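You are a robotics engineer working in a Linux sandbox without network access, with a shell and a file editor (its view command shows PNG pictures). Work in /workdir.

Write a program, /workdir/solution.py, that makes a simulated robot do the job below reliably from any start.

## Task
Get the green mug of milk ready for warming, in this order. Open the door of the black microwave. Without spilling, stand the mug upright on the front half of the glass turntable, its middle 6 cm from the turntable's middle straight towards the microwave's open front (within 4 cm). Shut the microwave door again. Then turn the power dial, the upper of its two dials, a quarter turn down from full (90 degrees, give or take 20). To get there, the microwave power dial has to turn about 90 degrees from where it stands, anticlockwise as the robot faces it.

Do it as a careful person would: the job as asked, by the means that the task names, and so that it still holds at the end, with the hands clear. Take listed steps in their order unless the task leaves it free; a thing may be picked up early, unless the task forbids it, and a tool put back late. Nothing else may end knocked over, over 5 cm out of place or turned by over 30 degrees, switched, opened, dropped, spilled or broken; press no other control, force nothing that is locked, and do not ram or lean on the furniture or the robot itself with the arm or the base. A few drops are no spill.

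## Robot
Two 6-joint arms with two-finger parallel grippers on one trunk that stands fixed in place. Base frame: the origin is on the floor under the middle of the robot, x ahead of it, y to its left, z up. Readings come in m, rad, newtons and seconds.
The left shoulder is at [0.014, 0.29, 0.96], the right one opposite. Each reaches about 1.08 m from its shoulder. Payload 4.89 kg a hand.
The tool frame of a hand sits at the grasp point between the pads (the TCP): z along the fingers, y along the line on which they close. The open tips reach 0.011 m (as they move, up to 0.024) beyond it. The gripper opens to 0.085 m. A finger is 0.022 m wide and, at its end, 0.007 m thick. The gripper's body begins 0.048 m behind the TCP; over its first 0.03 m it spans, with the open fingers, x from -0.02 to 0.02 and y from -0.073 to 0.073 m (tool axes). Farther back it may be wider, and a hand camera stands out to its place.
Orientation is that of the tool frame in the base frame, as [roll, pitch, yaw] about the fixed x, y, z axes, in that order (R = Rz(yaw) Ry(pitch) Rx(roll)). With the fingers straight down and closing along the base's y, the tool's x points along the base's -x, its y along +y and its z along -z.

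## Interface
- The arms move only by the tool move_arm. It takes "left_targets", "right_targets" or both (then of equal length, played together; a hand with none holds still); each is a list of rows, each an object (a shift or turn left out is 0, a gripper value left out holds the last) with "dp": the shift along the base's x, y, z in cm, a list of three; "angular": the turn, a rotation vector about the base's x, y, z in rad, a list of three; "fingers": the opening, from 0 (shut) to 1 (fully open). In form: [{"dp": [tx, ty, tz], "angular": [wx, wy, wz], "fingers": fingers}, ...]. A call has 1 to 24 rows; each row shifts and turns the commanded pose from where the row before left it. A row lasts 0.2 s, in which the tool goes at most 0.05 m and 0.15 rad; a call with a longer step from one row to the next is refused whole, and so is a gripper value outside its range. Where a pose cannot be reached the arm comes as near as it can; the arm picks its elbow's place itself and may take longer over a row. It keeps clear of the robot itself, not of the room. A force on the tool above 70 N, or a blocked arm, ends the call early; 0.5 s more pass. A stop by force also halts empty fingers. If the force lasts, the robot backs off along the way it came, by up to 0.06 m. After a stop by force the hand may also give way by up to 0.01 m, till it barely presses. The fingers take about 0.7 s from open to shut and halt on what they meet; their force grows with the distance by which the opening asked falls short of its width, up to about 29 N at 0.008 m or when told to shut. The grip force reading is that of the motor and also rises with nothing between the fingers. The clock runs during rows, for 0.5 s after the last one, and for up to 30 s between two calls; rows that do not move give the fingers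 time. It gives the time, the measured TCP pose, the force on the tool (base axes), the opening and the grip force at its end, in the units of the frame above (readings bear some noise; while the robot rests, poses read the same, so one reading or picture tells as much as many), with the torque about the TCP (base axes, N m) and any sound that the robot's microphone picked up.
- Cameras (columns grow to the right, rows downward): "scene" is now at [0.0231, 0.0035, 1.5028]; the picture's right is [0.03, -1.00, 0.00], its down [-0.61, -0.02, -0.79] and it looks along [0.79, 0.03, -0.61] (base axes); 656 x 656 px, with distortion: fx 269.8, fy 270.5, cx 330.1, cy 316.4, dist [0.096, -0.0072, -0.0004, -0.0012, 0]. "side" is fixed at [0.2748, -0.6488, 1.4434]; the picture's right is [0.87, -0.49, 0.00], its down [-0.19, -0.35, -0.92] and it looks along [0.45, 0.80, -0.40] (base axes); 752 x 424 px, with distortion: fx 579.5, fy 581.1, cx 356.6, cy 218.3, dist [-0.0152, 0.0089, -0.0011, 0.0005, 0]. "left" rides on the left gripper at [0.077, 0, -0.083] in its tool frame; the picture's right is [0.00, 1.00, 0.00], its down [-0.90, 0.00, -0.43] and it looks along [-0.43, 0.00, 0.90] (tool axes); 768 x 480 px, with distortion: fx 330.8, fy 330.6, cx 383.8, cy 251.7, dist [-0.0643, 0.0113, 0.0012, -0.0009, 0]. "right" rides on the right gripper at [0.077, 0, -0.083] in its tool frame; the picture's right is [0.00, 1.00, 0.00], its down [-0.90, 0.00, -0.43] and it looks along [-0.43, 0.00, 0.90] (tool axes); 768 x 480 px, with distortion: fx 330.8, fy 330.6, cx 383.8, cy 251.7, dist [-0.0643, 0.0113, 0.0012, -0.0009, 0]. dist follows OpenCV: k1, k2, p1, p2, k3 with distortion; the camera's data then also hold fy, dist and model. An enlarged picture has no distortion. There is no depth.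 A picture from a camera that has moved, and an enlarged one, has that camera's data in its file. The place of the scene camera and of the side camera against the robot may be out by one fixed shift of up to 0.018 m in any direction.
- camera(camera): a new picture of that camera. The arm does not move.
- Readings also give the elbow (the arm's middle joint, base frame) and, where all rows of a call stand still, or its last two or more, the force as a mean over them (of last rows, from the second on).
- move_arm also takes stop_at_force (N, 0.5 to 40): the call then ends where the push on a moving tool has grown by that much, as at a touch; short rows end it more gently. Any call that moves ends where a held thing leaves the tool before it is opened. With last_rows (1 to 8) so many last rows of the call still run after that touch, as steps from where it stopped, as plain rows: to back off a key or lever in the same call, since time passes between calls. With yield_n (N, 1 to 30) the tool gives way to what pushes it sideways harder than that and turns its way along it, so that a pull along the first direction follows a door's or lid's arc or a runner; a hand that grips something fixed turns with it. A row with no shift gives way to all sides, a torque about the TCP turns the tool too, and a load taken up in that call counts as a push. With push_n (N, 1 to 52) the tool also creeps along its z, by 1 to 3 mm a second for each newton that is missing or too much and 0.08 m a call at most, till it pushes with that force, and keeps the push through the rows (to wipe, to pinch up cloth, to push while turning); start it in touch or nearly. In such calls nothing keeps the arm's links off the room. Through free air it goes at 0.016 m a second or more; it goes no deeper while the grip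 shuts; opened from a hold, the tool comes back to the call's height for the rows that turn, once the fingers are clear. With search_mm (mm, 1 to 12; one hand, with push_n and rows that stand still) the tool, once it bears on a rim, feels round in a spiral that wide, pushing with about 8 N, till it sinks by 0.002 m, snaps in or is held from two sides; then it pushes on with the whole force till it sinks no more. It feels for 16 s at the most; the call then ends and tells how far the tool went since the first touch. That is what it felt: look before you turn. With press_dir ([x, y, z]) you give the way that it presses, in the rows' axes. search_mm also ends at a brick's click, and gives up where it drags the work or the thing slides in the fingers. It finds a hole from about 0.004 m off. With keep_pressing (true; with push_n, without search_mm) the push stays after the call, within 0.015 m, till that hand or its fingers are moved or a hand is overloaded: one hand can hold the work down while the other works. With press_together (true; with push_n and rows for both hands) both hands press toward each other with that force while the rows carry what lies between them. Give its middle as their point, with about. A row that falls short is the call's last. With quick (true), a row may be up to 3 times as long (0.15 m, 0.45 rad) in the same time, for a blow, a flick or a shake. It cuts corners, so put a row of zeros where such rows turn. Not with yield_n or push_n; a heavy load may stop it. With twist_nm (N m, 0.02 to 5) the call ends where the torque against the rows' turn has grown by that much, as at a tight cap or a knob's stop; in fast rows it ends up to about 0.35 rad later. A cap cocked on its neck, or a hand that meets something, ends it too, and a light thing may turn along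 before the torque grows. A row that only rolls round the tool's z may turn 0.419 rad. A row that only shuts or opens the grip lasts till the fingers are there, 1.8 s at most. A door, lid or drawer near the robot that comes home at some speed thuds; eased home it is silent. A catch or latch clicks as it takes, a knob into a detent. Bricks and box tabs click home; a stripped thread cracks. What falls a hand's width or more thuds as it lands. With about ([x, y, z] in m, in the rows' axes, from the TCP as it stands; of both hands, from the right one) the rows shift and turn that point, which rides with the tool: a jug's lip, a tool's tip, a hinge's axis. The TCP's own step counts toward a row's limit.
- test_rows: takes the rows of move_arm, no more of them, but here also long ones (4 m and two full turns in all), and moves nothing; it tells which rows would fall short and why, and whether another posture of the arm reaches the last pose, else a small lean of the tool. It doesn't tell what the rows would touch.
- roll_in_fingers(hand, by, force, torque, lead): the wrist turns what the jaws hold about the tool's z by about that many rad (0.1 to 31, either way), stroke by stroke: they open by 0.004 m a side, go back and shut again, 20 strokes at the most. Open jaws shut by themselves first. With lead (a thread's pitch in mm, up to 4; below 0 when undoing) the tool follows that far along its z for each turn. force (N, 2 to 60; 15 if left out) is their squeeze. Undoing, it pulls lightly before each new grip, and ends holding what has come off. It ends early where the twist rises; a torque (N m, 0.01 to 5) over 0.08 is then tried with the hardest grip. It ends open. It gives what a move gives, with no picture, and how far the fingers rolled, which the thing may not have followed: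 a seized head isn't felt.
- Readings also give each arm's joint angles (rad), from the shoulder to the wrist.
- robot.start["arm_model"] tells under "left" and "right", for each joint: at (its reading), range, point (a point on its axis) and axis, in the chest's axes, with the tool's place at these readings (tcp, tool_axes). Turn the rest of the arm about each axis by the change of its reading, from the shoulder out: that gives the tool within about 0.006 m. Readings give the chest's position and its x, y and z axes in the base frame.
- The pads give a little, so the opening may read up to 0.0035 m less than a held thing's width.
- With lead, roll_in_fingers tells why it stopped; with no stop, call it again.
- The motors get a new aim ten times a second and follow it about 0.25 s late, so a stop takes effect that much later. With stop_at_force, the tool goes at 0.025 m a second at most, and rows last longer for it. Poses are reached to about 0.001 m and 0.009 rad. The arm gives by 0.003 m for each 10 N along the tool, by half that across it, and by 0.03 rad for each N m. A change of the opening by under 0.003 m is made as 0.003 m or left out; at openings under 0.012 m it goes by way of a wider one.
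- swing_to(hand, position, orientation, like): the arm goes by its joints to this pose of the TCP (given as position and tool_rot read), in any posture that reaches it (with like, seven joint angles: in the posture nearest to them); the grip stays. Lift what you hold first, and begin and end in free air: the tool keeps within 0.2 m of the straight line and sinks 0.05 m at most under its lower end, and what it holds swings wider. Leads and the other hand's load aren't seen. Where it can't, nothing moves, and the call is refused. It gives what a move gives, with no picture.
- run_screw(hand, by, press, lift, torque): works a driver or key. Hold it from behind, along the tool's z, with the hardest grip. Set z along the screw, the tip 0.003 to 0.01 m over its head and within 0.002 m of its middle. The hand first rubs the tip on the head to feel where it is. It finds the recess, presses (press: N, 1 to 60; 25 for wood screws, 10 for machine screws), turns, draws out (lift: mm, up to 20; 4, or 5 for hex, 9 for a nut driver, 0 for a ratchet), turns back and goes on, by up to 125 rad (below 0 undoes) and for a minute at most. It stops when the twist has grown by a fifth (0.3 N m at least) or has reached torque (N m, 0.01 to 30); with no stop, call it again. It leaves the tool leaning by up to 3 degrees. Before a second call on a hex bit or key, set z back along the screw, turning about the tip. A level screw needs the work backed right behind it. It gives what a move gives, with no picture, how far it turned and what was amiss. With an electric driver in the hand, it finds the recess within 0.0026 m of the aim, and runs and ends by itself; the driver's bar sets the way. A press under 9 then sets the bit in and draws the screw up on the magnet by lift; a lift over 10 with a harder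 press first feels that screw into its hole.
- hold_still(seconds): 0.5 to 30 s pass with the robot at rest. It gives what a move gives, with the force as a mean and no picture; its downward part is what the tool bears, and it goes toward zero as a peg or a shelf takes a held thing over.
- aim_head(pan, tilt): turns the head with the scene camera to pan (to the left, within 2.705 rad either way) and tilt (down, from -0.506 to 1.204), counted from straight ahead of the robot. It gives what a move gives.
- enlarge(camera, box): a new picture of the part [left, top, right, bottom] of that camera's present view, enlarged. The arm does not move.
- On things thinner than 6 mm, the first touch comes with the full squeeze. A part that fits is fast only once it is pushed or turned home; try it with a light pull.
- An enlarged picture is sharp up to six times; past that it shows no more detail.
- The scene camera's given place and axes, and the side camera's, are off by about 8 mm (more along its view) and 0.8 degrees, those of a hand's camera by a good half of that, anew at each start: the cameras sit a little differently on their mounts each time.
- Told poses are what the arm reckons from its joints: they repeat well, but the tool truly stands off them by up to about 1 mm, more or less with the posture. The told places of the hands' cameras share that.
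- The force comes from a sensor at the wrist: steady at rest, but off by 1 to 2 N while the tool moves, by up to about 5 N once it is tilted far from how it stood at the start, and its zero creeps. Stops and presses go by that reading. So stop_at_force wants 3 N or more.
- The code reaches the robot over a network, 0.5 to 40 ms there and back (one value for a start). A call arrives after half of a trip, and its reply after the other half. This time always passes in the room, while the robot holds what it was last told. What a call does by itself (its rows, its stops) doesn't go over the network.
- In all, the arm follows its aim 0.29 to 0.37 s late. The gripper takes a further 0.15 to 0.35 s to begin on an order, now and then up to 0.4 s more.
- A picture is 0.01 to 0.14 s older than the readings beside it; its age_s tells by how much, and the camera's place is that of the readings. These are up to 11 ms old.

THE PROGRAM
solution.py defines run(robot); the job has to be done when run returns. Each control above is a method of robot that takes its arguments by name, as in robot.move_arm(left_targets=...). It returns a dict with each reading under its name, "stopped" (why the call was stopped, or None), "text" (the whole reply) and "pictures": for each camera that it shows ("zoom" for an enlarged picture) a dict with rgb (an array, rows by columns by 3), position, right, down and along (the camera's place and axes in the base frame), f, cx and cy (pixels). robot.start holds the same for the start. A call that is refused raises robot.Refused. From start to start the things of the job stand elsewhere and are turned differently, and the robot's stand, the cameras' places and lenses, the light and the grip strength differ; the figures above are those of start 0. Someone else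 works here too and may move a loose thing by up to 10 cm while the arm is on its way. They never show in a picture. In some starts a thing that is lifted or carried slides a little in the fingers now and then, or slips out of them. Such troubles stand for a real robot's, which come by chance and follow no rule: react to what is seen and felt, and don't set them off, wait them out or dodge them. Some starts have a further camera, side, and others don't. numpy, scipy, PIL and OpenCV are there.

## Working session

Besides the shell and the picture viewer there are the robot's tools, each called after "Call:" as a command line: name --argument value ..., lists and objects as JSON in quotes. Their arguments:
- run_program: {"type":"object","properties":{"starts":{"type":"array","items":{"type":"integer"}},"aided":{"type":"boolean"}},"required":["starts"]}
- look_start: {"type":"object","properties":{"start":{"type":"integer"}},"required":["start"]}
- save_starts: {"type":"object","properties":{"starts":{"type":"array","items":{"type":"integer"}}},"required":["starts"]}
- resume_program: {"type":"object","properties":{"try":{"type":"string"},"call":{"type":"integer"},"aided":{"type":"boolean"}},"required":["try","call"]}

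Start 0 reads:
t: 0.0
left_position: [0.4535, 0.1391, 1.2369]
left_tool_rot: [3.14, 0.0, 3.142]
left_contact_force: [0.0, 0.0, 0.0]
left_wrist_torque: [0.0, 0.0, 0.0]
left_finger_gap: 0.0851
left_gripper_force: 0.1
left_joint angles: [0.339, -0.037, 0.0, 1.365, 1.326, 1.571, 0.339]
left_elbow: [0.0431, 0.4189, 1.3849]
right_position: [0.3614, -0.1402, 1.2707]
right_tool_rot: [3.14, -0.002, -3.141]
right_contact_force: [0.0, 0.0, 0.0]
right_wrist_torque: [0.0, 0.0, 0.0]
right_finger_gap: 0.0851
right_gripper_force: 0.0
right_joint angles: [0.415, -0.187, 0.0, 1.407, 1.218, 1.567, 0.414]
right_elbow: [-0.0149, -0.445, 1.3779]
chest position: [0.0002, 0.0001, 0.9602]
chest axes: [[1.0, 0.0, 0.0], [0.0, 1.0, 0.0], [0.0, 0.0, 1.0]]
head pan, tilt: [0.031, 0.654]
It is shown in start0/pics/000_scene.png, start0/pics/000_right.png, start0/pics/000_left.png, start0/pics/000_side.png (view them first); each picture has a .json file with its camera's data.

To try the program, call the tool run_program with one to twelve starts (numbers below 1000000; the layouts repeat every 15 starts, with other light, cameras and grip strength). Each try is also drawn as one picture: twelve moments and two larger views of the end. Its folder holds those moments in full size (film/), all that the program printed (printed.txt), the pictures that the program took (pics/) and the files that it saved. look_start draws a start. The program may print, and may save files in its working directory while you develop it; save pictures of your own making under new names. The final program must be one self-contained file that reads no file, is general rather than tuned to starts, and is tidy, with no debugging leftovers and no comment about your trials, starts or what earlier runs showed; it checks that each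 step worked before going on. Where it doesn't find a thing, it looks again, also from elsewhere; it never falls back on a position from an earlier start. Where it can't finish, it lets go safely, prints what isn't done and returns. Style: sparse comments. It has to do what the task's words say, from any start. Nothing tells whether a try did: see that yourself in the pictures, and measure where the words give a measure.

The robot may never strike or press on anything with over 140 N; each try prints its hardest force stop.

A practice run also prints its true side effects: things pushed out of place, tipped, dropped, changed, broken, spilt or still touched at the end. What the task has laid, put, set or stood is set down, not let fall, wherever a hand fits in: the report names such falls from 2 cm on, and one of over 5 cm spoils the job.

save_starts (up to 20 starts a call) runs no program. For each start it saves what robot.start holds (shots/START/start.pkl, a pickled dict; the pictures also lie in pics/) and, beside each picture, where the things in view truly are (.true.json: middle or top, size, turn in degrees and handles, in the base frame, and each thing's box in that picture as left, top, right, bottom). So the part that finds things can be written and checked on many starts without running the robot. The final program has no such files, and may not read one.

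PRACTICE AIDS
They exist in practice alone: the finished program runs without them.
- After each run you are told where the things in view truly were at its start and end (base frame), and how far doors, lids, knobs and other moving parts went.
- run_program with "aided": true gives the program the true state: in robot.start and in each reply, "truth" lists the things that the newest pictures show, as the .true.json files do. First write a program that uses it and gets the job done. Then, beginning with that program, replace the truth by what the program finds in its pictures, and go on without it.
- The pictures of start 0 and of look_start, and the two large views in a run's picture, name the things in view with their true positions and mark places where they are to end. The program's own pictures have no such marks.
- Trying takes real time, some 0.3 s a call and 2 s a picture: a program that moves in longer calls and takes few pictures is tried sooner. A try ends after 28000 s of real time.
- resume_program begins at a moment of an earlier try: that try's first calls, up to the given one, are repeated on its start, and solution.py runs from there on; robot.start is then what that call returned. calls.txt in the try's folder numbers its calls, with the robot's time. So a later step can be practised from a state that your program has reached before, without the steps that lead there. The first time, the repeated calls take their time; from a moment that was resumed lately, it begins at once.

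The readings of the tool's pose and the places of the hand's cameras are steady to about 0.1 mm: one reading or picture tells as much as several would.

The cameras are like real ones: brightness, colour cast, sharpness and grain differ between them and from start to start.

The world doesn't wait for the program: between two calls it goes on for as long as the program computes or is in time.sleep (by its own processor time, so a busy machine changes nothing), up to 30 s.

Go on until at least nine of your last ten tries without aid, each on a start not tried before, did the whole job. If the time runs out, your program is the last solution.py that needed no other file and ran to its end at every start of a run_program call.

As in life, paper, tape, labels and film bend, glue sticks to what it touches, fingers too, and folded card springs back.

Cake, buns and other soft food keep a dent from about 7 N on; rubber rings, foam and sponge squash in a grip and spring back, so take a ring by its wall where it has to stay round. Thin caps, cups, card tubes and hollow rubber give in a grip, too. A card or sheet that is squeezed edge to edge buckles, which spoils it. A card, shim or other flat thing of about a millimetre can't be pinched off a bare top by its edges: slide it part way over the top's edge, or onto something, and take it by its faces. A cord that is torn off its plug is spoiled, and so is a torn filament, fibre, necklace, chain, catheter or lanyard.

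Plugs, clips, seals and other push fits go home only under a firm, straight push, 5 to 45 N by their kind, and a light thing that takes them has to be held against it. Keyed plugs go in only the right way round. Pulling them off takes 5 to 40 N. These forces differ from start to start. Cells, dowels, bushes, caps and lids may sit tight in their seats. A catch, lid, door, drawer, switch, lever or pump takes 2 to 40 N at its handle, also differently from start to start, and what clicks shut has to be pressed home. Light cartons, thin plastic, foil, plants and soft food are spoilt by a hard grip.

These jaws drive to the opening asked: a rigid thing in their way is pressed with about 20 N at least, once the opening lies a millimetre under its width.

```bash
cd /workdir; ls -laR . | head -50; cat start0/pics/*.json; nproc; python3 -V; python3 -c "import cv2, scipy, numpy; print(cv2.__version__, scipy.__version__, numpy.__version__)"
```

```text
.:
total 16
drwxr-xr-x  4 agent agent 4096 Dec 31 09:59 .
drwxr-xr-x 22 root  root  4096 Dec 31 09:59 ..
drwxr-xr-x  2 agent agent 4096 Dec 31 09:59 pics
drwxr-xr-x  3 agent agent 4096 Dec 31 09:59 start0

./pics:
total 8
drwxr-xr-x 2 agent agent 4096 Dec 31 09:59 .
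drwxr-xr-x 4 agent agent 4096 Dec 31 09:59 ..

./start0:
total 12
drwxr-xr-x 3 agent agent 4096 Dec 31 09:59 .
drwxr-xr-x 4 agent agent 4096 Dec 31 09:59 ..
drwxr-xr-x 2 agent agent 4096 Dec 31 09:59 pics

./start0/pics:
total 1956
drwxr-xr-x 2 agent agent   4096 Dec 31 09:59 .
drwxr-xr-x 3 agent agent   4096 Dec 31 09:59 ..
-rw-r--r-- 1 agent agent    274 Jan  1  1970 000_left.json
-rw-r--r-- 1 agent agent 445234 Jan  1  1970 000_left.png
-rw-r--r-- 1 agent agent    274 Jan  1  1970 000_right.json
-rw-r--r-- 1 agent agent 530941 Jan  1  1970 000_right.png
-rw-r--r-- 1 agent agent    277 Jan  1  1970 000_scene.json
-rw-r--r-- 1 agent agent 595912 Jan  1  1970 000_scene.png
-rw-r--r-- 1 agent agent    278 Jan  1  1970 000_side.json
-rw-r--r-- 1 agent agent 397831 Jan  1  1970 000_side.png
{"position": [0.3774, 0.1392, 1.3193], "right": [-0.0012, 1.0, -0.0001], "down": [0.9038, 0.001, 0.4279], "along": [0.4279, 0.0005, -0.9038], "f": 330.8, "cx": 383.8, "cy": 251.7, "fy": 330.6, "dist": [-0.0643, 0.0113, 0.0012, -0.0009, 0], "model": "radial", "age_s": 0.039}{"position": [0.2847, -0.1408, 1.3529], "right": [-0.0021, 1.0, 0.0014], "down": [0.9041, 0.0014, 0.4272], "along": [0.4272, 0.0022, -0.9041], "f": 330.8, "cx": 383.8, "cy": 251.7, "fy": 330.6, "dist": [-0.0643, 0.0113, 0.0012, -0.0009, 0], "model": "radial", "age_s": 0.04}{"position": [0.0231, 0.0035, 1.5028], "right": [0.0317, -0.9995, 0.0], "down": [-0.6083, -0.0193, -0.7935], "along": [0.7931, 0.0251, -0.6086], "f": 269.8, "cx": 330.1, "cy": 316.4, "fy": 270.5, "dist": [0.096, -0.0072, -0.0004, -0.0012, 0], "model": "radial", "age_s": 0.042}{"position": [0.2748, -0.6488, 1.4434], "right": [0.8735, -0.4868, 0.0], "down": [-0.1941, -0.3483, -0.9171], "along": [0.4464, 0.8011, -0.3987], "f": 579.5, "cx": 356.6, "cy":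 218.3, "fy": 581.1, "dist": [-0.0152, 0.0089, -0.0011, 0.0005, 0], "model": "radial", "age_s": 0.045}2
Python 3.13.15
4.12.0 1.16.1 2.3.5
```

View /workdir/start0/pics/000_scene.png

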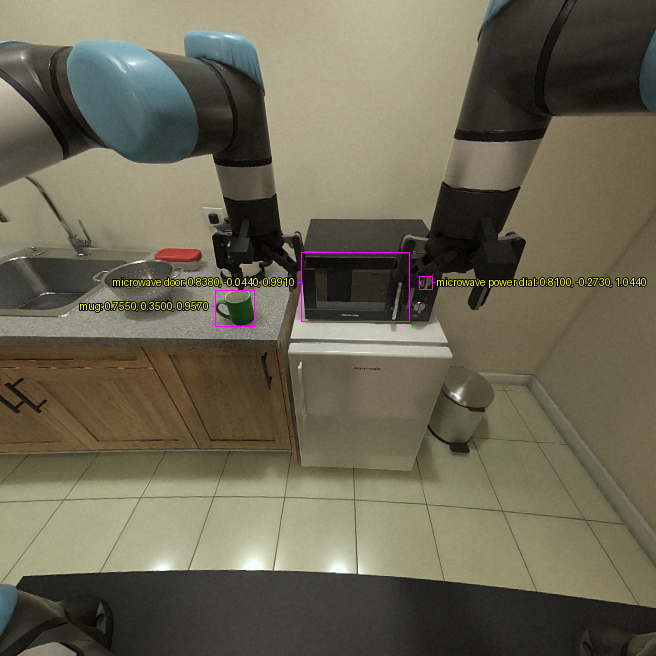

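View /workdir/start0/pics/000_right.png

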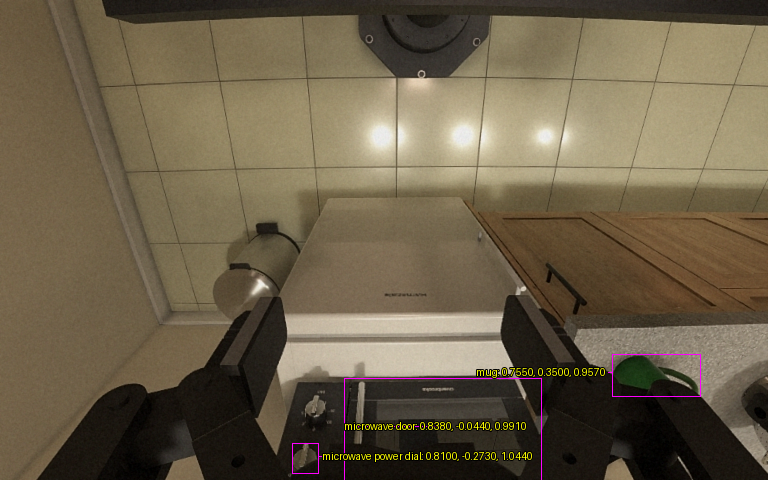

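View /workdir/start0/pics/000_left.png

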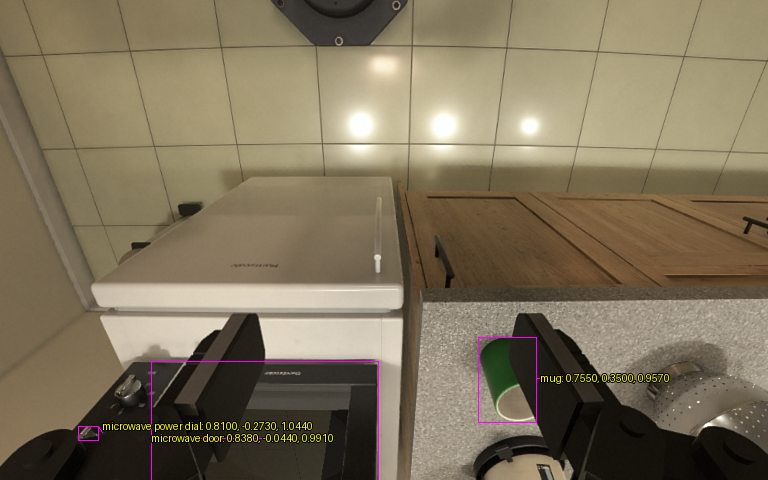

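View /workdir/start0/pics/000_side.png

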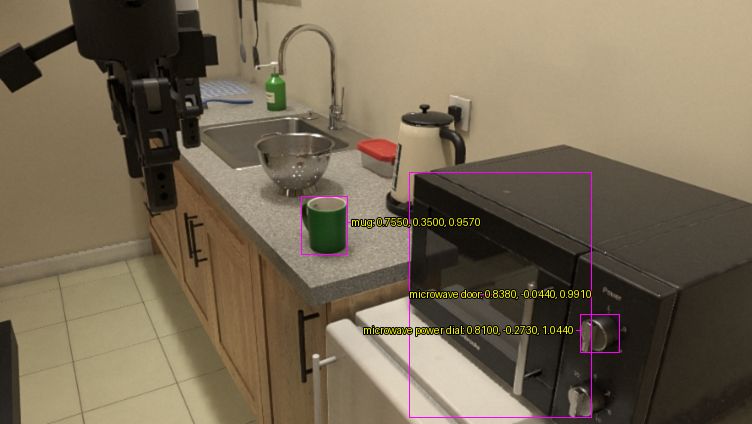

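Call:
save_starts --starts '[0,1,2,3,4,5,6,7,8,9,10,11,12,13,14,15,16,17,18,19]'

```text
shots/0: start.pkl, pics/000_scene.true.json, pics/000_right.true.json, pics/000_left.true.json, pics/000_side.true.json
shots/1: start.pkl, pics/000_scene.true.json, pics/000_right.true.json, pics/000_left.true.json, pics/000_side.true.json
shots/2: start.pkl, pics/000_scene.true.json, pics/000_right.true.json, pics/000_left.true.json, pics/000_side.true.json
shots/3: start.pkl, pics/000_scene.true.json, pics/000_right.true.json, pics/000_left.true.json, pics/000_side.true.json
shots/4: start.pkl, pics/000_scene.true.json, pics/000_right.true.json, pics/000_left.true.json, pics/000_side.true.json
shots/5: start.pkl, pics/000_scene.true.json, pics/000_right.true.json, pics/000_left.true.json, pics/000_side.true.json
shots/6: start.pkl, pics/000_scene.true.json, pics/000_right.true.json, pics/000_left.true.json, pics/000_side.true.json
shots/7: start.pkl, pics/000_scene.true.json, pics/000_right.true.json, pics/000_left.true.json, pics/000_side.true.json
shots/8: start.pkl, pics/000_scene.true.json, pics/000_right.true.json, pics/000_left.true.json, pics/000_side.true.json
shots/9: start.pkl, pics/000_scene.true.json, pics/000_right.true.json, pics/000_left.true.json, pics/000_side.true.json
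shots/10: start.pkl, pics/000_scene.true.json, pics/000_right.true.json, pics/000_left.true.json, pics/000_side.true.json
shots/11: start.pkl, pics/000_scene.true.json, pics/000_right.true.json, pics/000_left.true.json, pics/000_side.true.json
shots/12: start.pkl, pics/000_scene.true.json, pics/000_right.true.json, pics/000_left.true.json, pics/000_side.true.json
shots/13: start.pkl, pics/000_scene.true.json, pics/000_right.true.json, pics/000_left.true.json, pics/000_side.true.json
shots/14: start.pkl, pics/000_scene.true.json, pics/000_right.true.json, pics/000_left.true.json, pics/000_side.true.json
shots/15: start.pkl, pics/000_scene.true.json, pics/000_right.true.json, pics/000_left.true.json, pics/000_side.true.json
shots/16: start.pkl, pics/000_scene.true.json, pics/000_right.true.json, pics/000_left.true.json, pics/000_side.true.json
shots/17: start.pkl, pics/000_scene.true.json, pics/000_right.true.json, pics/000_left.true.json, pics/000_side.true.json
shots/18: start.pkl, pics/000_scene.true.json, pics/000_right.true.json, pics/000_left.true.json, pics/000_side.true.json
shots/19: start.pkl, pics/000_scene.true.json, pics/000_right.true.json, pics/000_left.true.json, pics/000_side.true.json
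```

```bash
cd /workdir; ls -R shots/0 shots/1; cat shots/0/pics/000_scene.true.json; echo; python3 -c "
import pickle, numpy as np
d=pickle.load(open('shots/0/start.pkl','rb'))
for k,v in d.items():
    if k=='pictures':
        for c,p in v.items(): print(c,{a:(b if a!='rgb' else b.shape) for a,b in p.items()})
    else: print(k,':',v)
"
```

```text
shots/0:
pics
start.pkl

shots/0/pics:
000_left.json
000_left.png
000_left.true.json
000_right.json
000_right.png
000_right.true.json
000_scene.json
000_scene.png
000_scene.true.json
000_side.json
000_side.png
000_side.true.json

shots/1:
pics
start.pkl

shots/1/pics:
000_left.json
000_left.png
000_left.true.json
000_right.json
000_right.png
000_right.true.json
000_scene.json
000_scene.png
000_scene.true.json
000_side.json
000_side.png
000_side.true.json
{"time_s": 0.0, "things": [{"name": "microwave door", "centre": [0.838, -0.044, 0.991], "handles": [[0.786, -0.189, 0.991]], "moves": "turns", "axis": [0.0, 0.0, -1.0], "pivot": [0.824, 0.128, 0.985], "now": 0.0, "shut_open": [0.0, 100.0], "box": [301, 252, 409, 321]}, {"name": "mug", "centre": [0.755, 0.35, 0.957], "size": [0.116, 0.078, 0.095], "yaw": 107.0, "tilt": 0, "foot_top_z": [0.91, 1.005], "handles": [[0.739, 0.401, 0.965]], "box": [215, 290, 254, 326]}, {"name": "microwave plate", "top": [1.004, -0.052, 0.902], "size": [0.197, 0.197], "yaw": -90.0}, {"name": "microwave power dial", "centre": [0.81, -0.273, 1.044], "handles": [[0.81, -0.273, 1.044]], "moves": "turns", "axis": [1.0, 0.0, 0.0], "pivot": [0.824, -0.273, 1.044], "now": 180.0, "shut_open": [0.0, 180.0], "box": [419, 276, 432, 289]}]}
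stopped : None
text : t: 0.0
left_position: [0.4535, 0.1391, 1.2369]
left_tool_rot: [3.14, 0.0, 3.142]
left_contact_force: [0.0, 0.0, 0.0]
left_wrist_torque: [0.0, 0.0, 0.0]
left_finger_gap: 0.0851
left_gripper_force: 0.1
left_joint angles: [0.339, -0.037, 0.0, 1.365, 1.326, 1.571, 0.339]
left_elbow: [0.0431, 0.4189, 1.3849]
right_position: [0.3614, -0.1402, 1.2707]
right_tool_rot: [3.14, -0.002, -3.141]
right_contact_force: [0.0, 0.0, 0.0]
right_wrist_torque: [0.0, 0.0, 0.0]
right_finger_gap: 0.0851
right_gripper_force: 0.0
right_joint angles: [0.415, -0.187, 0.0, 1.407, 1.218, 1.567, 0.414]
right_elbow: [-0.0149, -0.445, 1.3779]
chest position: [0.0002, 0.0001, 0.9602]
chest axes: [[1.0, 0.0, 0.0], [0.0, 1.0, 0.0], [0.0, 0.0, 1.0]]
head pan, tilt: [0.031, 0.654]
t : 0.0
left_position : [0.4535, 0.1391, 1.2369]
left_tool_rot : [3.14, 0.0, 3.142]
left_contact_force : [0.0, 0.0, 0.0]
left_wrist_torque : [0.0, 0.0, 0.0]
left_finger_gap : 0.0851
left_gripper_force : 0.1
left_joint angles : [0.339, -0.037, 0.0, 1.365, 1.326, 1.571, 0.339]
left_elbow : [0.0431, 0.4189, 1.3849]
right_position : [0.3614, -0.1402, 1.2707]
right_tool_rot : [3.14, -0.002, -3.141]
right_contact_force : [0.0, 0.0, 0.0]
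right_wrist_torque : [0.0, 0.0, 0.0]
right_finger_gap : 0.0851
right_gripper_force : 0.0
right_joint angles : [0.415, -0.187, 0.0, 1.407, 1.218, 1.567, 0.414]
right_elbow : [-0.0149, -0.445, 1.3779]
chest position : [0.0002, 0.0001, 0.9602]
chest axes : [[1.0, 0.0, 0.0], [0.0, 1.0, 0.0], [0.0, 0.0, 1.0]]
head pan, tilt : [0.031, 0.654]
scene {'position': array([0.0231, 0.0035, 1.5028]), 'right': array([ 0.0317, -0.9995,  0.    ]), 'down': array([-0.6083, -0.0193, -0.7935]), 'along': array([ 0.7931,  0.0251, -0.6086]), 'f': 269.8, 'cx': 330.1, 'cy': 316.4, 'fy': 270.5, 'dist': array([ 0.096 , -0.0072, -0.0004, -0.0012,  0.    ]), 'model': 'radial', 'age_s': 0.042, 'rgb': (656, 656, 3)}
right {'position': array([ 0.2847, -0.1408,  1.3529]), 'right': array([-0.0021,  1.    ,  0.0014]), 'down': array([0.9041, 0.0014, 0.4272]), 'along': array([ 0.4272,  0.0022, -0.9041]), 'f': 330.8, 'cx': 383.8, 'cy': 251.7, 'fy': 330.6, 'dist': array([-0.0643,  0.0113,  0.0012, -0.0009,  0.    ]), 'model': 'radial', 'age_s': 0.04, 'rgb': (480, 768, 3)}
left {'position': array([0.3774, 0.1392, 1.3193]), 'right': array([-1.2e-03,  1.0e+00, -1.0e-04]), 'down': array([0.9038, 0.001 , 0.4279]), 'along': array([ 4.279e-01,  5.000e-04, -9.038e-01]), 'f': 330.8, 'cx': 383.8, 'cy': 251.7, 'fy': 330.6, 'dist': array([-0.0643,  0.0113,  0.0012, -0.0009,  0.    ]), 'model': 'radial', 'age_s': 0.039, 'rgb': (480, 768, 3)}
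side {'position': array([ 0.2748, -0.6488,  1.4434]), 'right': array([ 0.8735, -0.4868,  0.    ]), 'down': array([-0.1941, -0.3483, -0.9171]), 'along': array([ 0.4464,  0.8011, -0.3987]), 'f': 579.5, 'cx': 356.6, 'cy': 218.3, 'fy': 581.1, 'dist': array([-0.0152,  0.0089, -0.0011,  0.0005,  0.    ]), 'model': 'radial', 'age_s': 0.045, 'rgb': (424, 752, 3)}
arm_model : {'left': {'at': [0.33929, -0.037, 0.0, 1.36502, 1.32697, 1.57149, 0.33894], 'range': [[-2.96706, 2.96706], [-1.65806, 1.95477], [0.0, 0.0], [0.03491, 2.86234], [-1.15192, 4.76475], [-2.96706, 2.96706], [-3.05433, 3.05433]], 'point': [[0.06, 0.42, 0.0], [0.0141, 0.2899, 0.0], [0.0141, 0.2899, 0.0], [0.0428, 0.4186, 0.4247], [0.4016, 0.292, 0.519], [0.3594, 0.1722, 0.519], [0.4536, 0.1391, 0.4189]], 'axis': [[0.0, 0.0, -1.0], [0.3328, 0.943, 0.0], [0.0, 0.0, 0.0], [0.3328, 0.943, 0.0], [-0.3328, -0.943, 0.0], [0.943, -0.3328, -0.001], [0.0007, -0.001, 1.0]], 'slides': [False, False, False, False, False, False, False], 'tcp': [0.4535, 0.1392, 0.2768], 'tool_axes': [[-1.0, 0.0003, 0.0007], [0.0003, 1.0, 0.001], [-0.0007, 0.001, -1.0]]}, 'right': {'at': [0.41452, -0.18745, 0.0, 1.40639, 1.21824, 1.568, 0.41364], 'range': [[-2.96706, 2.96706], [-1.65806, 1.95477], [0.0, 0.0], [0.03491, 2.86234], [-1.15192, 4.76475], [-2.96706, 2.96706], [-3.05433, 3.05433]], 'point': [[0.06, -0.42, 0.0], [0.0044, -0.2937, 0.0], [0.0044, -0.2937, 0.0], [-0.0153, -0.4455, 0.4176], [0.3215, -0.2973, 0.5527], [0.2703, -0.181, 0.5527], [0.3617, -0.1405, 0.4526]], 'axis': [[0.0, 0.0, 1.0], [-0.4028, 0.9153, 0.0], [0.0, 0.0, 0.0], [-0.4028, 0.9153, 0.0], [0.4028, -0.9153, 0.0], [-0.9153, -0.4028, 0.0007], [-0.0017, 0.0023, -1.0]], 'slides': [False, False, False, False, False, False, False], 'tcp': [0.3615, -0.1402, 0.3106], 'tool_axes':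 [[-1.0, -0.0008, 0.0017], [-0.0008, 1.0, 0.0023], [-0.0017, 0.0023, -1.0]]}}
```

```bash
cd /workdir; cat > /tmp/t.py <<'E'
import json,glob,pickle,numpy as np
for s in range(20):
    th={}
    for f in glob.glob(f'shots/{s}/pics/*.true.json'):
        for t in json.load(open(f))['things']: th[t['name']]=t
    d=pickle.load(open(f'shots/{s}/start.pkl','rb'))
    print('==',s,list(d['pictures']),d['chest position'],d['head pan, tilt'],d['left_position'],d['right_position'], d['pictures']['scene']['f'],d['pictures']['scene']['rgb'].shape,d['pictures']['left']['f'],d['pictures']['left']['rgb'].shape)
    for n,t in th.items(): print('  ',{k:v for k,v in t.items() if k not in('box','moves','shut_open')})
E
python3 /tmp/t.py
python3 -c "
from PIL import Image
for k in range(2):
  W=Image.new('RGB',(4*492,2*492))
  for i in range(8):
    s=k*8+i
    W.paste(Image.open(f'shots/{s}/pics/000_scene.png').resize((492,492)),((i%4)*492,(i//4)*492))
  W.save(f'/tmp/m{k}.png')
W=Image.new('RGB',(4*500,4*282))
for s in range(16):
    W.paste(Image.open(f'shots/{s}/pics/000_side.png').resize((500,282)),((s%4)*500,(s//4)*282))
W.save('/tmp/m2.png')
"
```

```text
== 0 ['scene', 'right', 'left', 'side'] [0.0002, 0.0001, 0.9602] [0.031, 0.654] [0.4535, 0.1391, 1.2369] [0.3614, -0.1402, 1.2707] 269.8 (656, 656, 3) 330.8 (480, 768, 3)
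   {'name': 'microwave door', 'centre': [0.838, -0.044, 0.991], 'handles': [[0.786, -0.189, 0.991]], 'axis': [0.0, 0.0, -1.0], 'pivot': [0.824, 0.128, 0.985], 'now': 0.0}
   {'name': 'mug', 'centre': [0.755, 0.35, 0.957], 'size': [0.116, 0.078, 0.095], 'yaw': 107.0, 'tilt': 0, 'foot_top_z': [0.91, 1.005], 'handles': [[0.739, 0.401, 0.965]]}
   {'name': 'microwave plate', 'top': [1.004, -0.052, 0.902], 'size': [0.197, 0.197], 'yaw': -90.0}
   {'name': 'microwave power dial', 'centre': [0.81, -0.273, 1.044], 'handles': [[0.81, -0.273, 1.044]], 'axis': [1.0, 0.0, 0.0], 'pivot': [0.824, -0.273, 1.044], 'now': 180.0}
== 1 ['scene', 'right', 'left', 'side'] [-0.0001, -0.0, 0.96] [0.124, 0.684] [0.5097, 0.2345, 1.1797] [0.4213, -0.2166, 1.2493] 297.7 (656, 656, 3) 330.8 (480, 768, 3)
   {'name': 'microwave door', 'centre': [0.838, -0.044, 0.991], 'handles': [[0.786, -0.189, 0.991]], 'axis': [0.0, 0.0, -1.0], 'pivot': [0.824, 0.128, 0.985], 'now': 0.0}
   {'name': 'mug', 'centre': [0.81, 0.41, 0.957], 'size': [0.116, 0.078, 0.095], 'yaw': 164.0, 'tilt': 0, 'foot_top_z': [0.91, 1.005], 'handles': [[0.758, 0.425, 0.965]]}
   {'name': 'microwave plate', 'top': [1.004, -0.052, 0.902], 'size': [0.197, 0.197], 'yaw': -90.0}
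   {'name': 'microwave power dial', 'centre': [0.811, -0.273, 1.044], 'handles': [[0.81, -0.273, 1.044]], 'axis': [1.0, 0.0, 0.0], 'pivot': [0.824, -0.273, 1.044], 'now': 180.0}
== 2 ['scene', 'right', 'left', 'side'] [0.0, -0.0001, 0.9601] [0.106, 0.67] [0.5372, 0.1603, 1.1795] [0.5407, -0.3361, 1.1808] 247.7 (656, 656, 3) 330.8 (480, 768, 3)
   {'name': 'microwave door', 'centre': [0.838, -0.044, 0.991], 'handles': [[0.786, -0.189, 0.991]], 'axis': [0.0, 0.0, -1.0], 'pivot': [0.824, 0.128, 0.985], 'now': 0.0}
   {'name': 'mug', 'centre': [0.841, 0.387, 0.957], 'size': [0.116, 0.078, 0.095], 'yaw': -15.0, 'tilt': 0, 'foot_top_z': [0.91, 1.005], 'handles': [[0.893, 0.373, 0.965]]}
   {'name': 'microwave power dial', 'centre': [0.811, -0.273, 1.044], 'handles': [[0.81, -0.273, 1.044]], 'axis': [1.0, 0.0, 0.0], 'pivot': [0.824, -0.273, 1.044], 'now': 180.0}
   {'name': 'microwave timer dial', 'centre': [0.811, -0.273, 0.947], 'handles': [[0.81, -0.273, 0.947]], 'axis': [1.0, 0.0, 0.0], 'pivot': [0.824, -0.273, 0.947], 'now': 0.0}
== 3 ['scene', 'right', 'left', 'side'] [0.0002, 0.0001, 0.9599] [-0.084, 0.763] [0.3871, 0.0305, 1.2464] [0.4404, -0.3461, 1.249] 246.9 (656, 656, 3) 330.8 (480, 768, 3)
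   {'name': 'microwave door', 'centre': [0.688, -0.194, 0.991], 'handles': [[0.636, -0.339, 0.991]], 'axis': [0.0, 0.0, -1.0], 'pivot': [0.674, -0.022, 0.985], 'now': 0.0}
   {'name': 'mug', 'centre': [0.617, 0.269, 0.957], 'size': [0.116, 0.078, 0.095], 'yaw': 174.0, 'tilt': 0, 'foot_top_z': [0.91, 1.005], 'handles': [[0.564, 0.274, 0.965]]}
   {'name': 'microwave power dial', 'centre': [0.66, -0.423, 1.044], 'handles': [[0.66, -0.423, 1.044]], 'axis': [1.0, 0.0, 0.0], 'pivot': [0.674, -0.423, 1.044], 'now': 180.0}
   {'name': 'microwave timer dial', 'centre': [0.66, -0.423, 0.947], 'handles': [[0.66, -0.423, 0.947]], 'axis': [1.0, 0.0, 0.0], 'pivot': [0.674, -0.423, 0.947], 'now': 0.0}
== 4 ['scene', 'right', 'left', 'side'] [0.0001, 0.0002, 0.96] [0.066, 0.745] [0.5169, 0.2171, 1.2123] [0.5116, -0.229, 1.1979] 306.9 (656, 656, 3) 330.8 (480, 768, 3)
   {'name': 'microwave door', 'centre': [0.838, -0.044, 0.991], 'handles': [[0.786, -0.189, 0.991]], 'axis': [0.0, 0.0, -1.0], 'pivot': [0.824, 0.128, 0.985], 'now': 0.0}
   {'name': 'mug', 'centre': [0.771, 0.374, 0.957], 'size': [0.116, 0.078, 0.095], 'yaw': -11.0, 'tilt': 0, 'foot_top_z': [0.91, 1.005], 'handles': [[0.823, 0.364, 0.965]]}
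   {'name': 'microwave power dial', 'centre': [0.81, -0.273, 1.044], 'handles': [[0.81, -0.273, 1.044]], 'axis': [1.0, 0.0, 0.0], 'pivot': [0.824, -0.273, 1.044], 'now': 180.0}
   {'name': 'microwave timer dial', 'centre': [0.81, -0.273, 0.947], 'handles': [[0.81, -0.273, 0.947]], 'axis': [1.0, 0.0, 0.0], 'pivot': [0.824, -0.273, 0.947], 'now': 0.0}
== 5 ['scene', 'right', 'left', 'side'] [-0.0001, -0.0001, 0.9602] [0.051, 0.738] [0.3678, 0.1248, 1.2535] [0.4942, -0.2649, 1.2468] 300.6 (656, 656, 3) 330.8 (480, 768, 3)
   {'name': 'microwave door', 'centre': [0.838, -0.044, 0.991], 'handles': [[0.786, -0.189, 0.991]], 'axis': [0.0, 0.0, -1.0], 'pivot': [0.824, 0.128, 0.985], 'now': 0.0}
   {'name': 'mug', 'centre': [0.792, 0.253, 0.957], 'size': [0.116, 0.078, 0.095], 'yaw': -88.0, 'tilt': 0, 'foot_top_z': [0.91, 1.005], 'handles': [[0.794, 0.2, 0.965]]}
   {'name': 'microwave plate', 'top': [1.004, -0.052, 0.902], 'size': [0.197, 0.197], 'yaw': -90.0}
   {'name': 'microwave power dial', 'centre': [0.81, -0.273, 1.044], 'handles': [[0.81, -0.273, 1.044]], 'axis': [1.0, 0.0, 0.0], 'pivot': [0.824, -0.273, 1.044], 'now': 180.0}
   {'name': 'microwave timer dial', 'centre': [0.81, -0.273, 0.947], 'handles': [[0.81, -0.273, 0.947]], 'axis': [1.0, 0.0, 0.0], 'pivot': [0.824, -0.273, 0.947], 'now': 0.0}
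== 6 ['scene', 'right', 'left', 'side'] [-0.0001, 0.0003, 0.96] [0.091, 0.511] [0.5219, 0.2051, 1.1901] [0.5051, -0.243, 1.1905] 290.7 (656, 656, 3) 330.8 (480, 768, 3)
   {'name': 'microwave door', 'centre': [0.888, 0.006, 0.991], 'handles': [[0.836, -0.139, 0.991]], 'axis': [0.0, 0.0, -1.0], 'pivot': [0.874, 0.178, 0.985], 'now': 0.0}
   {'name': 'mug', 'centre': [0.846, 0.379, 0.957], 'size': [0.116, 0.078, 0.095], 'yaw': 18.0, 'tilt': 0, 'foot_top_z': [0.91, 1.005], 'handles': [[0.897, 0.395, 0.965]]}
   {'name': 'microwave power dial', 'centre': [0.86, -0.223, 1.044], 'handles': [[0.86, -0.223, 1.044]], 'axis': [1.0, 0.0, 0.0], 'pivot': [0.874, -0.223, 1.044], 'now': 180.0}
   {'name': 'microwave timer dial', 'centre': [0.86, -0.223, 0.947], 'handles': [[0.86, -0.223, 0.947]], 'axis': [1.0, 0.0, 0.0], 'pivot': [0.874, -0.223, 0.947], 'now': 0.0}
== 7 ['scene', 'right', 'left', 'side'] [-0.0, 0.0, 0.96] [0.037, 0.663] [0.4499, 0.1502, 1.2478] [0.5005, -0.2515, 1.2386] 292.6 (656, 656, 3) 330.8 (480, 768, 3)
   {'name': 'microwave door', 'centre': [0.838, -0.044, 0.991], 'handles': [[0.786, -0.189, 0.991]], 'axis': [0.0, 0.0, -1.0], 'pivot': [0.824, 0.128, 0.985], 'now': 0.0}
   {'name': 'mug', 'centre': [0.817, 0.301, 0.957], 'size': [0.116, 0.078, 0.095], 'yaw': -107.0, 'tilt': 0, 'foot_top_z': [0.91, 1.005], 'handles': [[0.801, 0.25, 0.965]]}
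   {'name': 'microwave power dial', 'centre': [0.81, -0.273, 1.044], 'handles': [[0.81, -0.273, 1.044]], 'axis': [1.0, 0.0, 0.0], 'pivot': [0.824, -0.273, 1.044], 'now': 180.0}
   {'name': 'microwave timer dial', 'centre': [0.81, -0.273, 0.947], 'handles': [[0.81, -0.273, 0.947]], 'axis': [1.0, 0.0, 0.0], 'pivot': [0.824, -0.273, 0.947], 'now': 0.0}
== 8 ['scene', 'right', 'left', 'side'] [-0.0001, 0.0001, 0.96] [0.127, 0.517] [0.3688, 0.1196, 1.2844] [0.498, -0.257, 1.1949] 261.5 (656, 656, 3) 330.8 (480, 768, 3)
   {'name': 'microwave door', 'centre': [0.838, -0.044, 0.991], 'handles': [[0.786, -0.189, 0.991]], 'axis': [0.0, 0.0, -1.0], 'pivot': [0.824, 0.128, 0.985], 'now': 0.0}
   {'name': 'mug', 'centre': [0.808, 0.359, 0.957], 'size': [0.116, 0.078, 0.095], 'yaw': 4.0, 'tilt': 0, 'foot_top_z': [0.91, 1.005], 'handles': [[0.861, 0.362, 0.965]]}
   {'name': 'microwave plate', 'top': [1.004, -0.052, 0.902], 'size': [0.197, 0.197], 'yaw': -90.0}
   {'name': 'microwave power dial', 'centre': [0.81, -0.273, 1.044], 'handles': [[0.81, -0.273, 1.044]], 'axis': [1.0, 0.0, 0.0], 'pivot': [0.824, -0.273, 1.044], 'now': 180.0}
   {'name': 'microwave timer dial', 'centre': [0.81, -0.273, 0.947], 'handles': [[0.81, -0.273, 0.947]], 'axis': [1.0, 0.0, 0.0], 'pivot': [0.824, -0.273, 0.947], 'now': 0.0}
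== 9 ['scene', 'right', 'left', 'side'] [0.0, -0.0001, 0.9602] [0.044, 0.574] [0.4414, 0.1729, 1.2348] [0.514, -0.2254, 1.1869] 293.5 (656, 656, 3) 330.8 (480, 768, 3)
   {'name': 'microwave door', 'centre': [0.838, -0.044, 0.991], 'handles': [[0.786, -0.189, 0.991]], 'axis': [0.0, 0.0, -1.0], 'pivot': [0.824, 0.128, 0.985], 'now': 0.0}
   {'name': 'mug', 'centre': [0.838, 0.44, 0.957], 'size': [0.116, 0.078, 0.095], 'yaw': 93.0, 'tilt': 0, 'foot_top_z': [0.91, 1.005], 'handles': [[0.835, 0.493, 0.965]]}
   {'name': 'microwave plate', 'top': [1.004, -0.052, 0.902], 'size': [0.197, 0.197], 'yaw': -90.0}
   {'name': 'microwave power dial', 'centre': [0.81, -0.273, 1.044], 'handles': [[0.81, -0.273, 1.044]], 'axis': [1.0, 0.0, 0.0], 'pivot': [0.824, -0.273, 1.044], 'now': 180.0}
   {'name': 'microwave timer dial', 'centre': [0.81, -0.273, 0.947], 'handles': [[0.81, -0.273, 0.947]], 'axis': [1.0, 0.0, 0.0], 'pivot': [0.824, -0.273, 0.947], 'now': 0.0}
== 10 ['scene', 'right', 'left', 'side'] [-0.0001, 0.0001, 0.96] [0.12, 0.733] [0.4179, 0.224, 1.2639] [0.4474, -0.1572, 1.2071] 308.6 (656, 656, 3) 330.8 (480, 768, 3)
   {'name': 'microwave door', 'centre': [0.788, 0.006, 0.991], 'handles': [[0.736, -0.139, 0.991]], 'axis': [0.0, 0.0, -1.0], 'pivot': [0.774, 0.178, 0.985], 'now': 0.0}
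   {'name': 'mug', 'centre': [0.8, 0.408, 0.957], 'size': [0.116, 0.078, 0.095], 'yaw': 178.0, 'tilt': 0, 'foot_top_z': [0.91, 1.005], 'handles': [[0.747, 0.41, 0.965]]}
   {'name': 'microwave plate', 'top': [0.954, -0.002, 0.902], 'size': [0.197, 0.197], 'yaw': -90.0}
   {'name': 'microwave power dial', 'centre': [0.76, -0.223, 1.044], 'handles': [[0.76, -0.223, 1.044]], 'axis': [1.0, 0.0, 0.0], 'pivot': [0.774, -0.223, 1.044], 'now': 180.0}
   {'name': 'microwave timer dial', 'centre': [0.76, -0.223, 0.947], 'handles': [[0.76, -0.223, 0.947]], 'axis': [1.0, 0.0, 0.0], 'pivot': [0.774, -0.223, 0.947], 'now': 0.0}
== 11 ['scene', 'right', 'left', 'side'] [-0.0001, -0.0001, 0.9601] [0.136, 0.801] [0.4164, 0.2267, 1.2593] [0.5267, -0.1925, 1.1905] 300.5 (656, 656, 3) 330.8 (480, 768, 3)
   {'name': 'microwave door', 'centre': [0.688, 0.006, 0.991], 'handles': [[0.636, -0.139, 0.991]], 'axis': [0.0, 0.0, -1.0], 'pivot': [0.674, 0.178, 0.985], 'now': 0.0}
   {'name': 'mug', 'centre': [0.673, 0.414, 0.957], 'size': [0.116, 0.078, 0.095], 'yaw': -167.0, 'tilt': 0, 'foot_top_z': [0.91, 1.005], 'handles': [[0.62, 0.402, 0.965]]}
   {'name': 'microwave power dial', 'centre': [0.66, -0.223, 1.044], 'handles': [[0.66, -0.223, 1.044]], 'axis': [1.0, 0.0, 0.0], 'pivot': [0.674, -0.223, 1.044], 'now': 180.0}
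   {'name': 'microwave timer dial', 'centre': [0.66, -0.223, 0.947], 'handles': [[0.66, -0.223, 0.947]], 'axis': [1.0, 0.0, 0.0], 'pivot': [0.674, -0.223, 0.947], 'now': 0.0}
== 12 ['scene', 'right', 'left', 'side'] [-0.0002, 0.0, 0.9601] [0.098, 0.532] [0.4953, 0.2626, 1.2336] [0.5087, -0.2351, 1.215] 309.6 (656, 656, 3) 330.8 (480, 768, 3)
   {'name': 'microwave door', 'centre': [0.888, 0.006, 0.991], 'handles': [[0.836, -0.139, 0.991]], 'axis': [0.0, 0.0, -1.0], 'pivot': [0.874, 0.178, 0.985], 'now': 0.0}
   {'name': 'mug', 'centre': [0.784, 0.451, 0.957], 'size': [0.116, 0.078, 0.095], 'yaw': -79.0, 'tilt': 0, 'foot_top_z': [0.91, 1.005], 'handles': [[0.795, 0.399, 0.965]]}
   {'name': 'microwave power dial', 'centre': [0.86, -0.223, 1.044], 'handles': [[0.86, -0.223, 1.044]], 'axis': [1.0, 0.0, 0.0], 'pivot': [0.874, -0.223, 1.044], 'now': 180.0}
   {'name': 'microwave timer dial', 'centre': [0.86, -0.223, 0.947], 'handles': [[0.86, -0.223, 0.947]], 'axis': [1.0, 0.0, 0.0], 'pivot': [0.874, -0.223, 0.947], 'now': 0.0}
== 13 ['scene', 'right', 'left', 'side'] [-0.0, 0.0, 0.96] [0.143, 0.688] [0.4317, 0.1968, 1.2671] [0.4357, -0.1864, 1.2665] 223.0 (656, 656, 3) 330.8 (480, 768, 3)
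   {'name': 'microwave door', 'centre': [0.838, -0.044, 0.991], 'handles': [[0.786, -0.189, 0.991]], 'axis': [0.0, 0.0, -1.0], 'pivot': [0.824, 0.128, 0.985], 'now': 0.0}
   {'name': 'mug', 'centre': [0.863, 0.34, 0.957], 'size': [0.116, 0.078, 0.095], 'yaw': -11.0, 'tilt': 0, 'foot_top_z': [0.91, 1.005], 'handles': [[0.916, 0.33, 0.965]]}
   {'name': 'microwave power dial', 'centre': [0.811, -0.273, 1.044], 'handles': [[0.81, -0.273, 1.044]], 'axis': [1.0, 0.0, 0.0], 'pivot': [0.824, -0.273, 1.044], 'now': 180.0}
== 14 ['scene', 'right', 'left', 'side'] [0.0, 0.0, 0.9601] [0.131, 0.812] [0.4321, 0.1952, 1.249] [0.5096, -0.2342, 1.1743] 232.4 (656, 656, 3) 330.8 (480, 768, 3)
   {'name': 'microwave door', 'centre': [0.788, 0.006, 0.991], 'handles': [[0.736, -0.139, 0.991]], 'axis': [0.0, 0.0, -1.0], 'pivot': [0.774, 0.178, 0.985], 'now': 0.0}
   {'name': 'mug', 'centre': [0.772, 0.423, 0.957], 'size': [0.116, 0.078, 0.095], 'yaw': 82.0, 'tilt': 0, 'foot_top_z': [0.91, 1.005], 'handles': [[0.779, 0.476, 0.965]]}
   {'name': 'microwave plate', 'top': [0.954, -0.002, 0.902], 'size': [0.197, 0.197], 'yaw': -90.0}
   {'name': 'microwave power dial', 'centre': [0.76, -0.223, 1.044], 'handles': [[0.76, -0.223, 1.044]], 'axis': [1.0, 0.0, 0.0], 'pivot': [0.774, -0.223, 1.044], 'now': 180.0}
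   {'name': 'microwave timer dial', 'centre': [0.76, -0.223, 0.947], 'handles': [[0.76, -0.223, 0.947]], 'axis': [1.0, 0.0, 0.0], 'pivot': [0.774, -0.223, 0.947], 'now': 0.0}
== 15 ['scene', 'right', 'left', 'side'] [-0.0, 0.0002, 0.96] [-0.019, 0.567] [0.3717, 0.1097, 1.2679] [0.4743, -0.2983, 1.1864] 262.9 (656, 656, 3) 330.8 (480, 768, 3)
   {'name': 'microwave door', 'centre': [0.838, -0.044, 0.991], 'handles': [[0.786, -0.189, 0.991]], 'axis': [0.0, 0.0, -1.0], 'pivot': [0.824, 0.128, 0.985], 'now': 0.0}
   {'name': 'mug', 'centre': [0.755, 0.35, 0.957], 'size': [0.116, 0.078, 0.095], 'yaw': 107.0, 'tilt': 0, 'foot_top_z': [0.91, 1.005], 'handles': [[0.739, 0.401, 0.965]]}
   {'name': 'microwave plate', 'top': [1.004, -0.052, 0.902], 'size': [0.197, 0.197], 'yaw': -90.0}
   {'name': 'microwave power dial', 'centre': [0.81, -0.273, 1.044], 'handles': [[0.81, -0.273, 1.044]], 'axis': [1.0, 0.0, 0.0], 'pivot': [0.824, -0.273, 1.044], 'now': 180.0}
   {'name': 'microwave timer dial', 'centre': [0.81, -0.273, 0.947], 'handles': [[0.81, -0.273, 0.947]], 'axis': [1.0, 0.0, 0.0], 'pivot': [0.824, -0.273, 0.947], 'now': 0.0}
== 16 ['scene', 'right', 'left', 'side'] [-0.0, -0.0, 0.96] [0.138, 0.503] [0.4501, 0.1483, 1.2172] [0.5015, -0.2506, 1.2134] 239.3 (656, 656, 3) 330.8 (480, 768, 3)
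   {'name': 'microwave door', 'centre': [0.838, -0.044, 0.991], 'handles': [[0.786, -0.189, 0.991]], 'axis': [0.0, 0.0, -1.0], 'pivot': [0.824, 0.128, 0.985], 'now': 0.0}
   {'name': 'mug', 'centre': [0.81, 0.41, 0.957], 'size': [0.116, 0.078, 0.095], 'yaw': 164.0, 'tilt': 0, 'foot_top_z': [0.91, 1.005], 'handles': [[0.758, 0.425, 0.965]]}
   {'name': 'microwave plate', 'top': [1.004, -0.052, 0.902], 'size': [0.197, 0.197], 'yaw': -90.0}
   {'name': 'microwave power dial', 'centre': [0.81, -0.273, 1.044], 'handles': [[0.81, -0.273, 1.044]], 'axis': [1.0, 0.0, 0.0], 'pivot': [0.824, -0.273, 1.044], 'now': 180.0}
   {'name': 'microwave timer dial', 'centre': [0.81, -0.273, 0.947], 'handles': [[0.81, -0.273, 0.947]], 'axis': [1.0, 0.0, 0.0], 'pivot': [0.824, -0.273, 0.947], 'now': 0.0}
== 17 ['scene', 'right', 'left', 'side'] [-0.0001, 0.0001, 0.96] [0.012, 0.766] [0.4478, 0.1567, 1.2039] [0.4051, -0.246, 1.2647] 269.5 (656, 656, 3) 330.8 (480, 768, 3)
   {'name': 'microwave door', 'centre': [0.838, -0.044, 0.991], 'handles': [[0.786, -0.189, 0.991]], 'axis': [0.0, 0.0, -1.0], 'pivot': [0.824, 0.128, 0.985], 'now': 0.0}
   {'name': 'mug', 'centre': [0.841, 0.387, 0.957], 'size': [0.116, 0.078, 0.095], 'yaw': -15.0, 'tilt': 0, 'foot_top_z': [0.91, 1.005], 'handles': [[0.893, 0.373, 0.965]]}
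   {'name': 'microwave plate', 'top': [1.004, -0.052, 0.902], 'size': [0.197, 0.197], 'yaw': -90.0}
   {'name': 'microwave power dial', 'centre': [0.811, -0.273, 1.044], 'handles': [[0.81, -0.273, 1.044]], 'axis': [1.0, 0.0, 0.0], 'pivot': [0.824, -0.273, 1.044], 'now': 180.0}
== 18 ['scene', 'right', 'left', 'side'] [-0.0001, -0.0, 0.9601] [-0.028, 0.663] [0.3869, 0.0296, 1.2526] [0.525, -0.4022, 1.225] 255.9 (656, 656, 3) 330.8 (480, 768, 3)
   {'name': 'microwave door', 'centre': [0.688, -0.194, 0.991], 'handles': [[0.636, -0.339, 0.991]], 'axis': [0.0, 0.0, -1.0], 'pivot': [0.674, -0.022, 0.985], 'now': 0.0}
   {'name': 'mug', 'centre': [0.617, 0.269, 0.957], 'size': [0.116, 0.078, 0.095], 'yaw': 174.0, 'tilt': 0, 'foot_top_z': [0.91, 1.005], 'handles': [[0.564, 0.274, 0.965]]}
   {'name': 'microwave plate', 'top': [0.854, -0.202, 0.902], 'size': [0.197, 0.197], 'yaw': -90.0}
   {'name': 'microwave power dial', 'centre': [0.661, -0.423, 1.044], 'handles': [[0.661, -0.423, 1.044]], 'axis': [1.0, 0.0, 0.0], 'pivot': [0.674, -0.423, 1.044], 'now': 180.0}
   {'name': 'microwave timer dial', 'centre': [0.661, -0.423, 0.947], 'handles': [[0.661, -0.423, 0.947]], 'axis': [1.0, 0.0, 0.0], 'pivot': [0.674, -0.423, 0.947], 'now': 0.0}
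== 19 ['scene', 'right', 'left', 'side'] [0.0, 0.0, 0.96] [0.099, 0.534] [0.4583, 0.1211, 1.1779] [0.436, -0.1872, 1.249] 250.1 (656, 656, 3) 330.8 (480, 768, 3)
   {'name': 'microwave door', 'centre': [0.838, -0.044, 0.991], 'handles': [[0.786, -0.189, 0.991]], 'axis': [0.0, 0.0, -1.0], 'pivot': [0.824, 0.128, 0.985], 'now': 0.0}
   {'name': 'mug', 'centre': [0.771, 0.374, 0.957], 'size': [0.116, 0.078, 0.095], 'yaw': -11.0, 'tilt': 0, 'foot_top_z': [0.91, 1.005], 'handles': [[0.823, 0.364, 0.965]]}
   {'name': 'microwave power dial', 'centre': [0.81, -0.273, 1.044], 'handles': [[0.81, -0.273, 1.044]], 'axis': [1.0, 0.0, 0.0], 'pivot': [0.824, -0.273, 1.044], 'now': 180.0}
```

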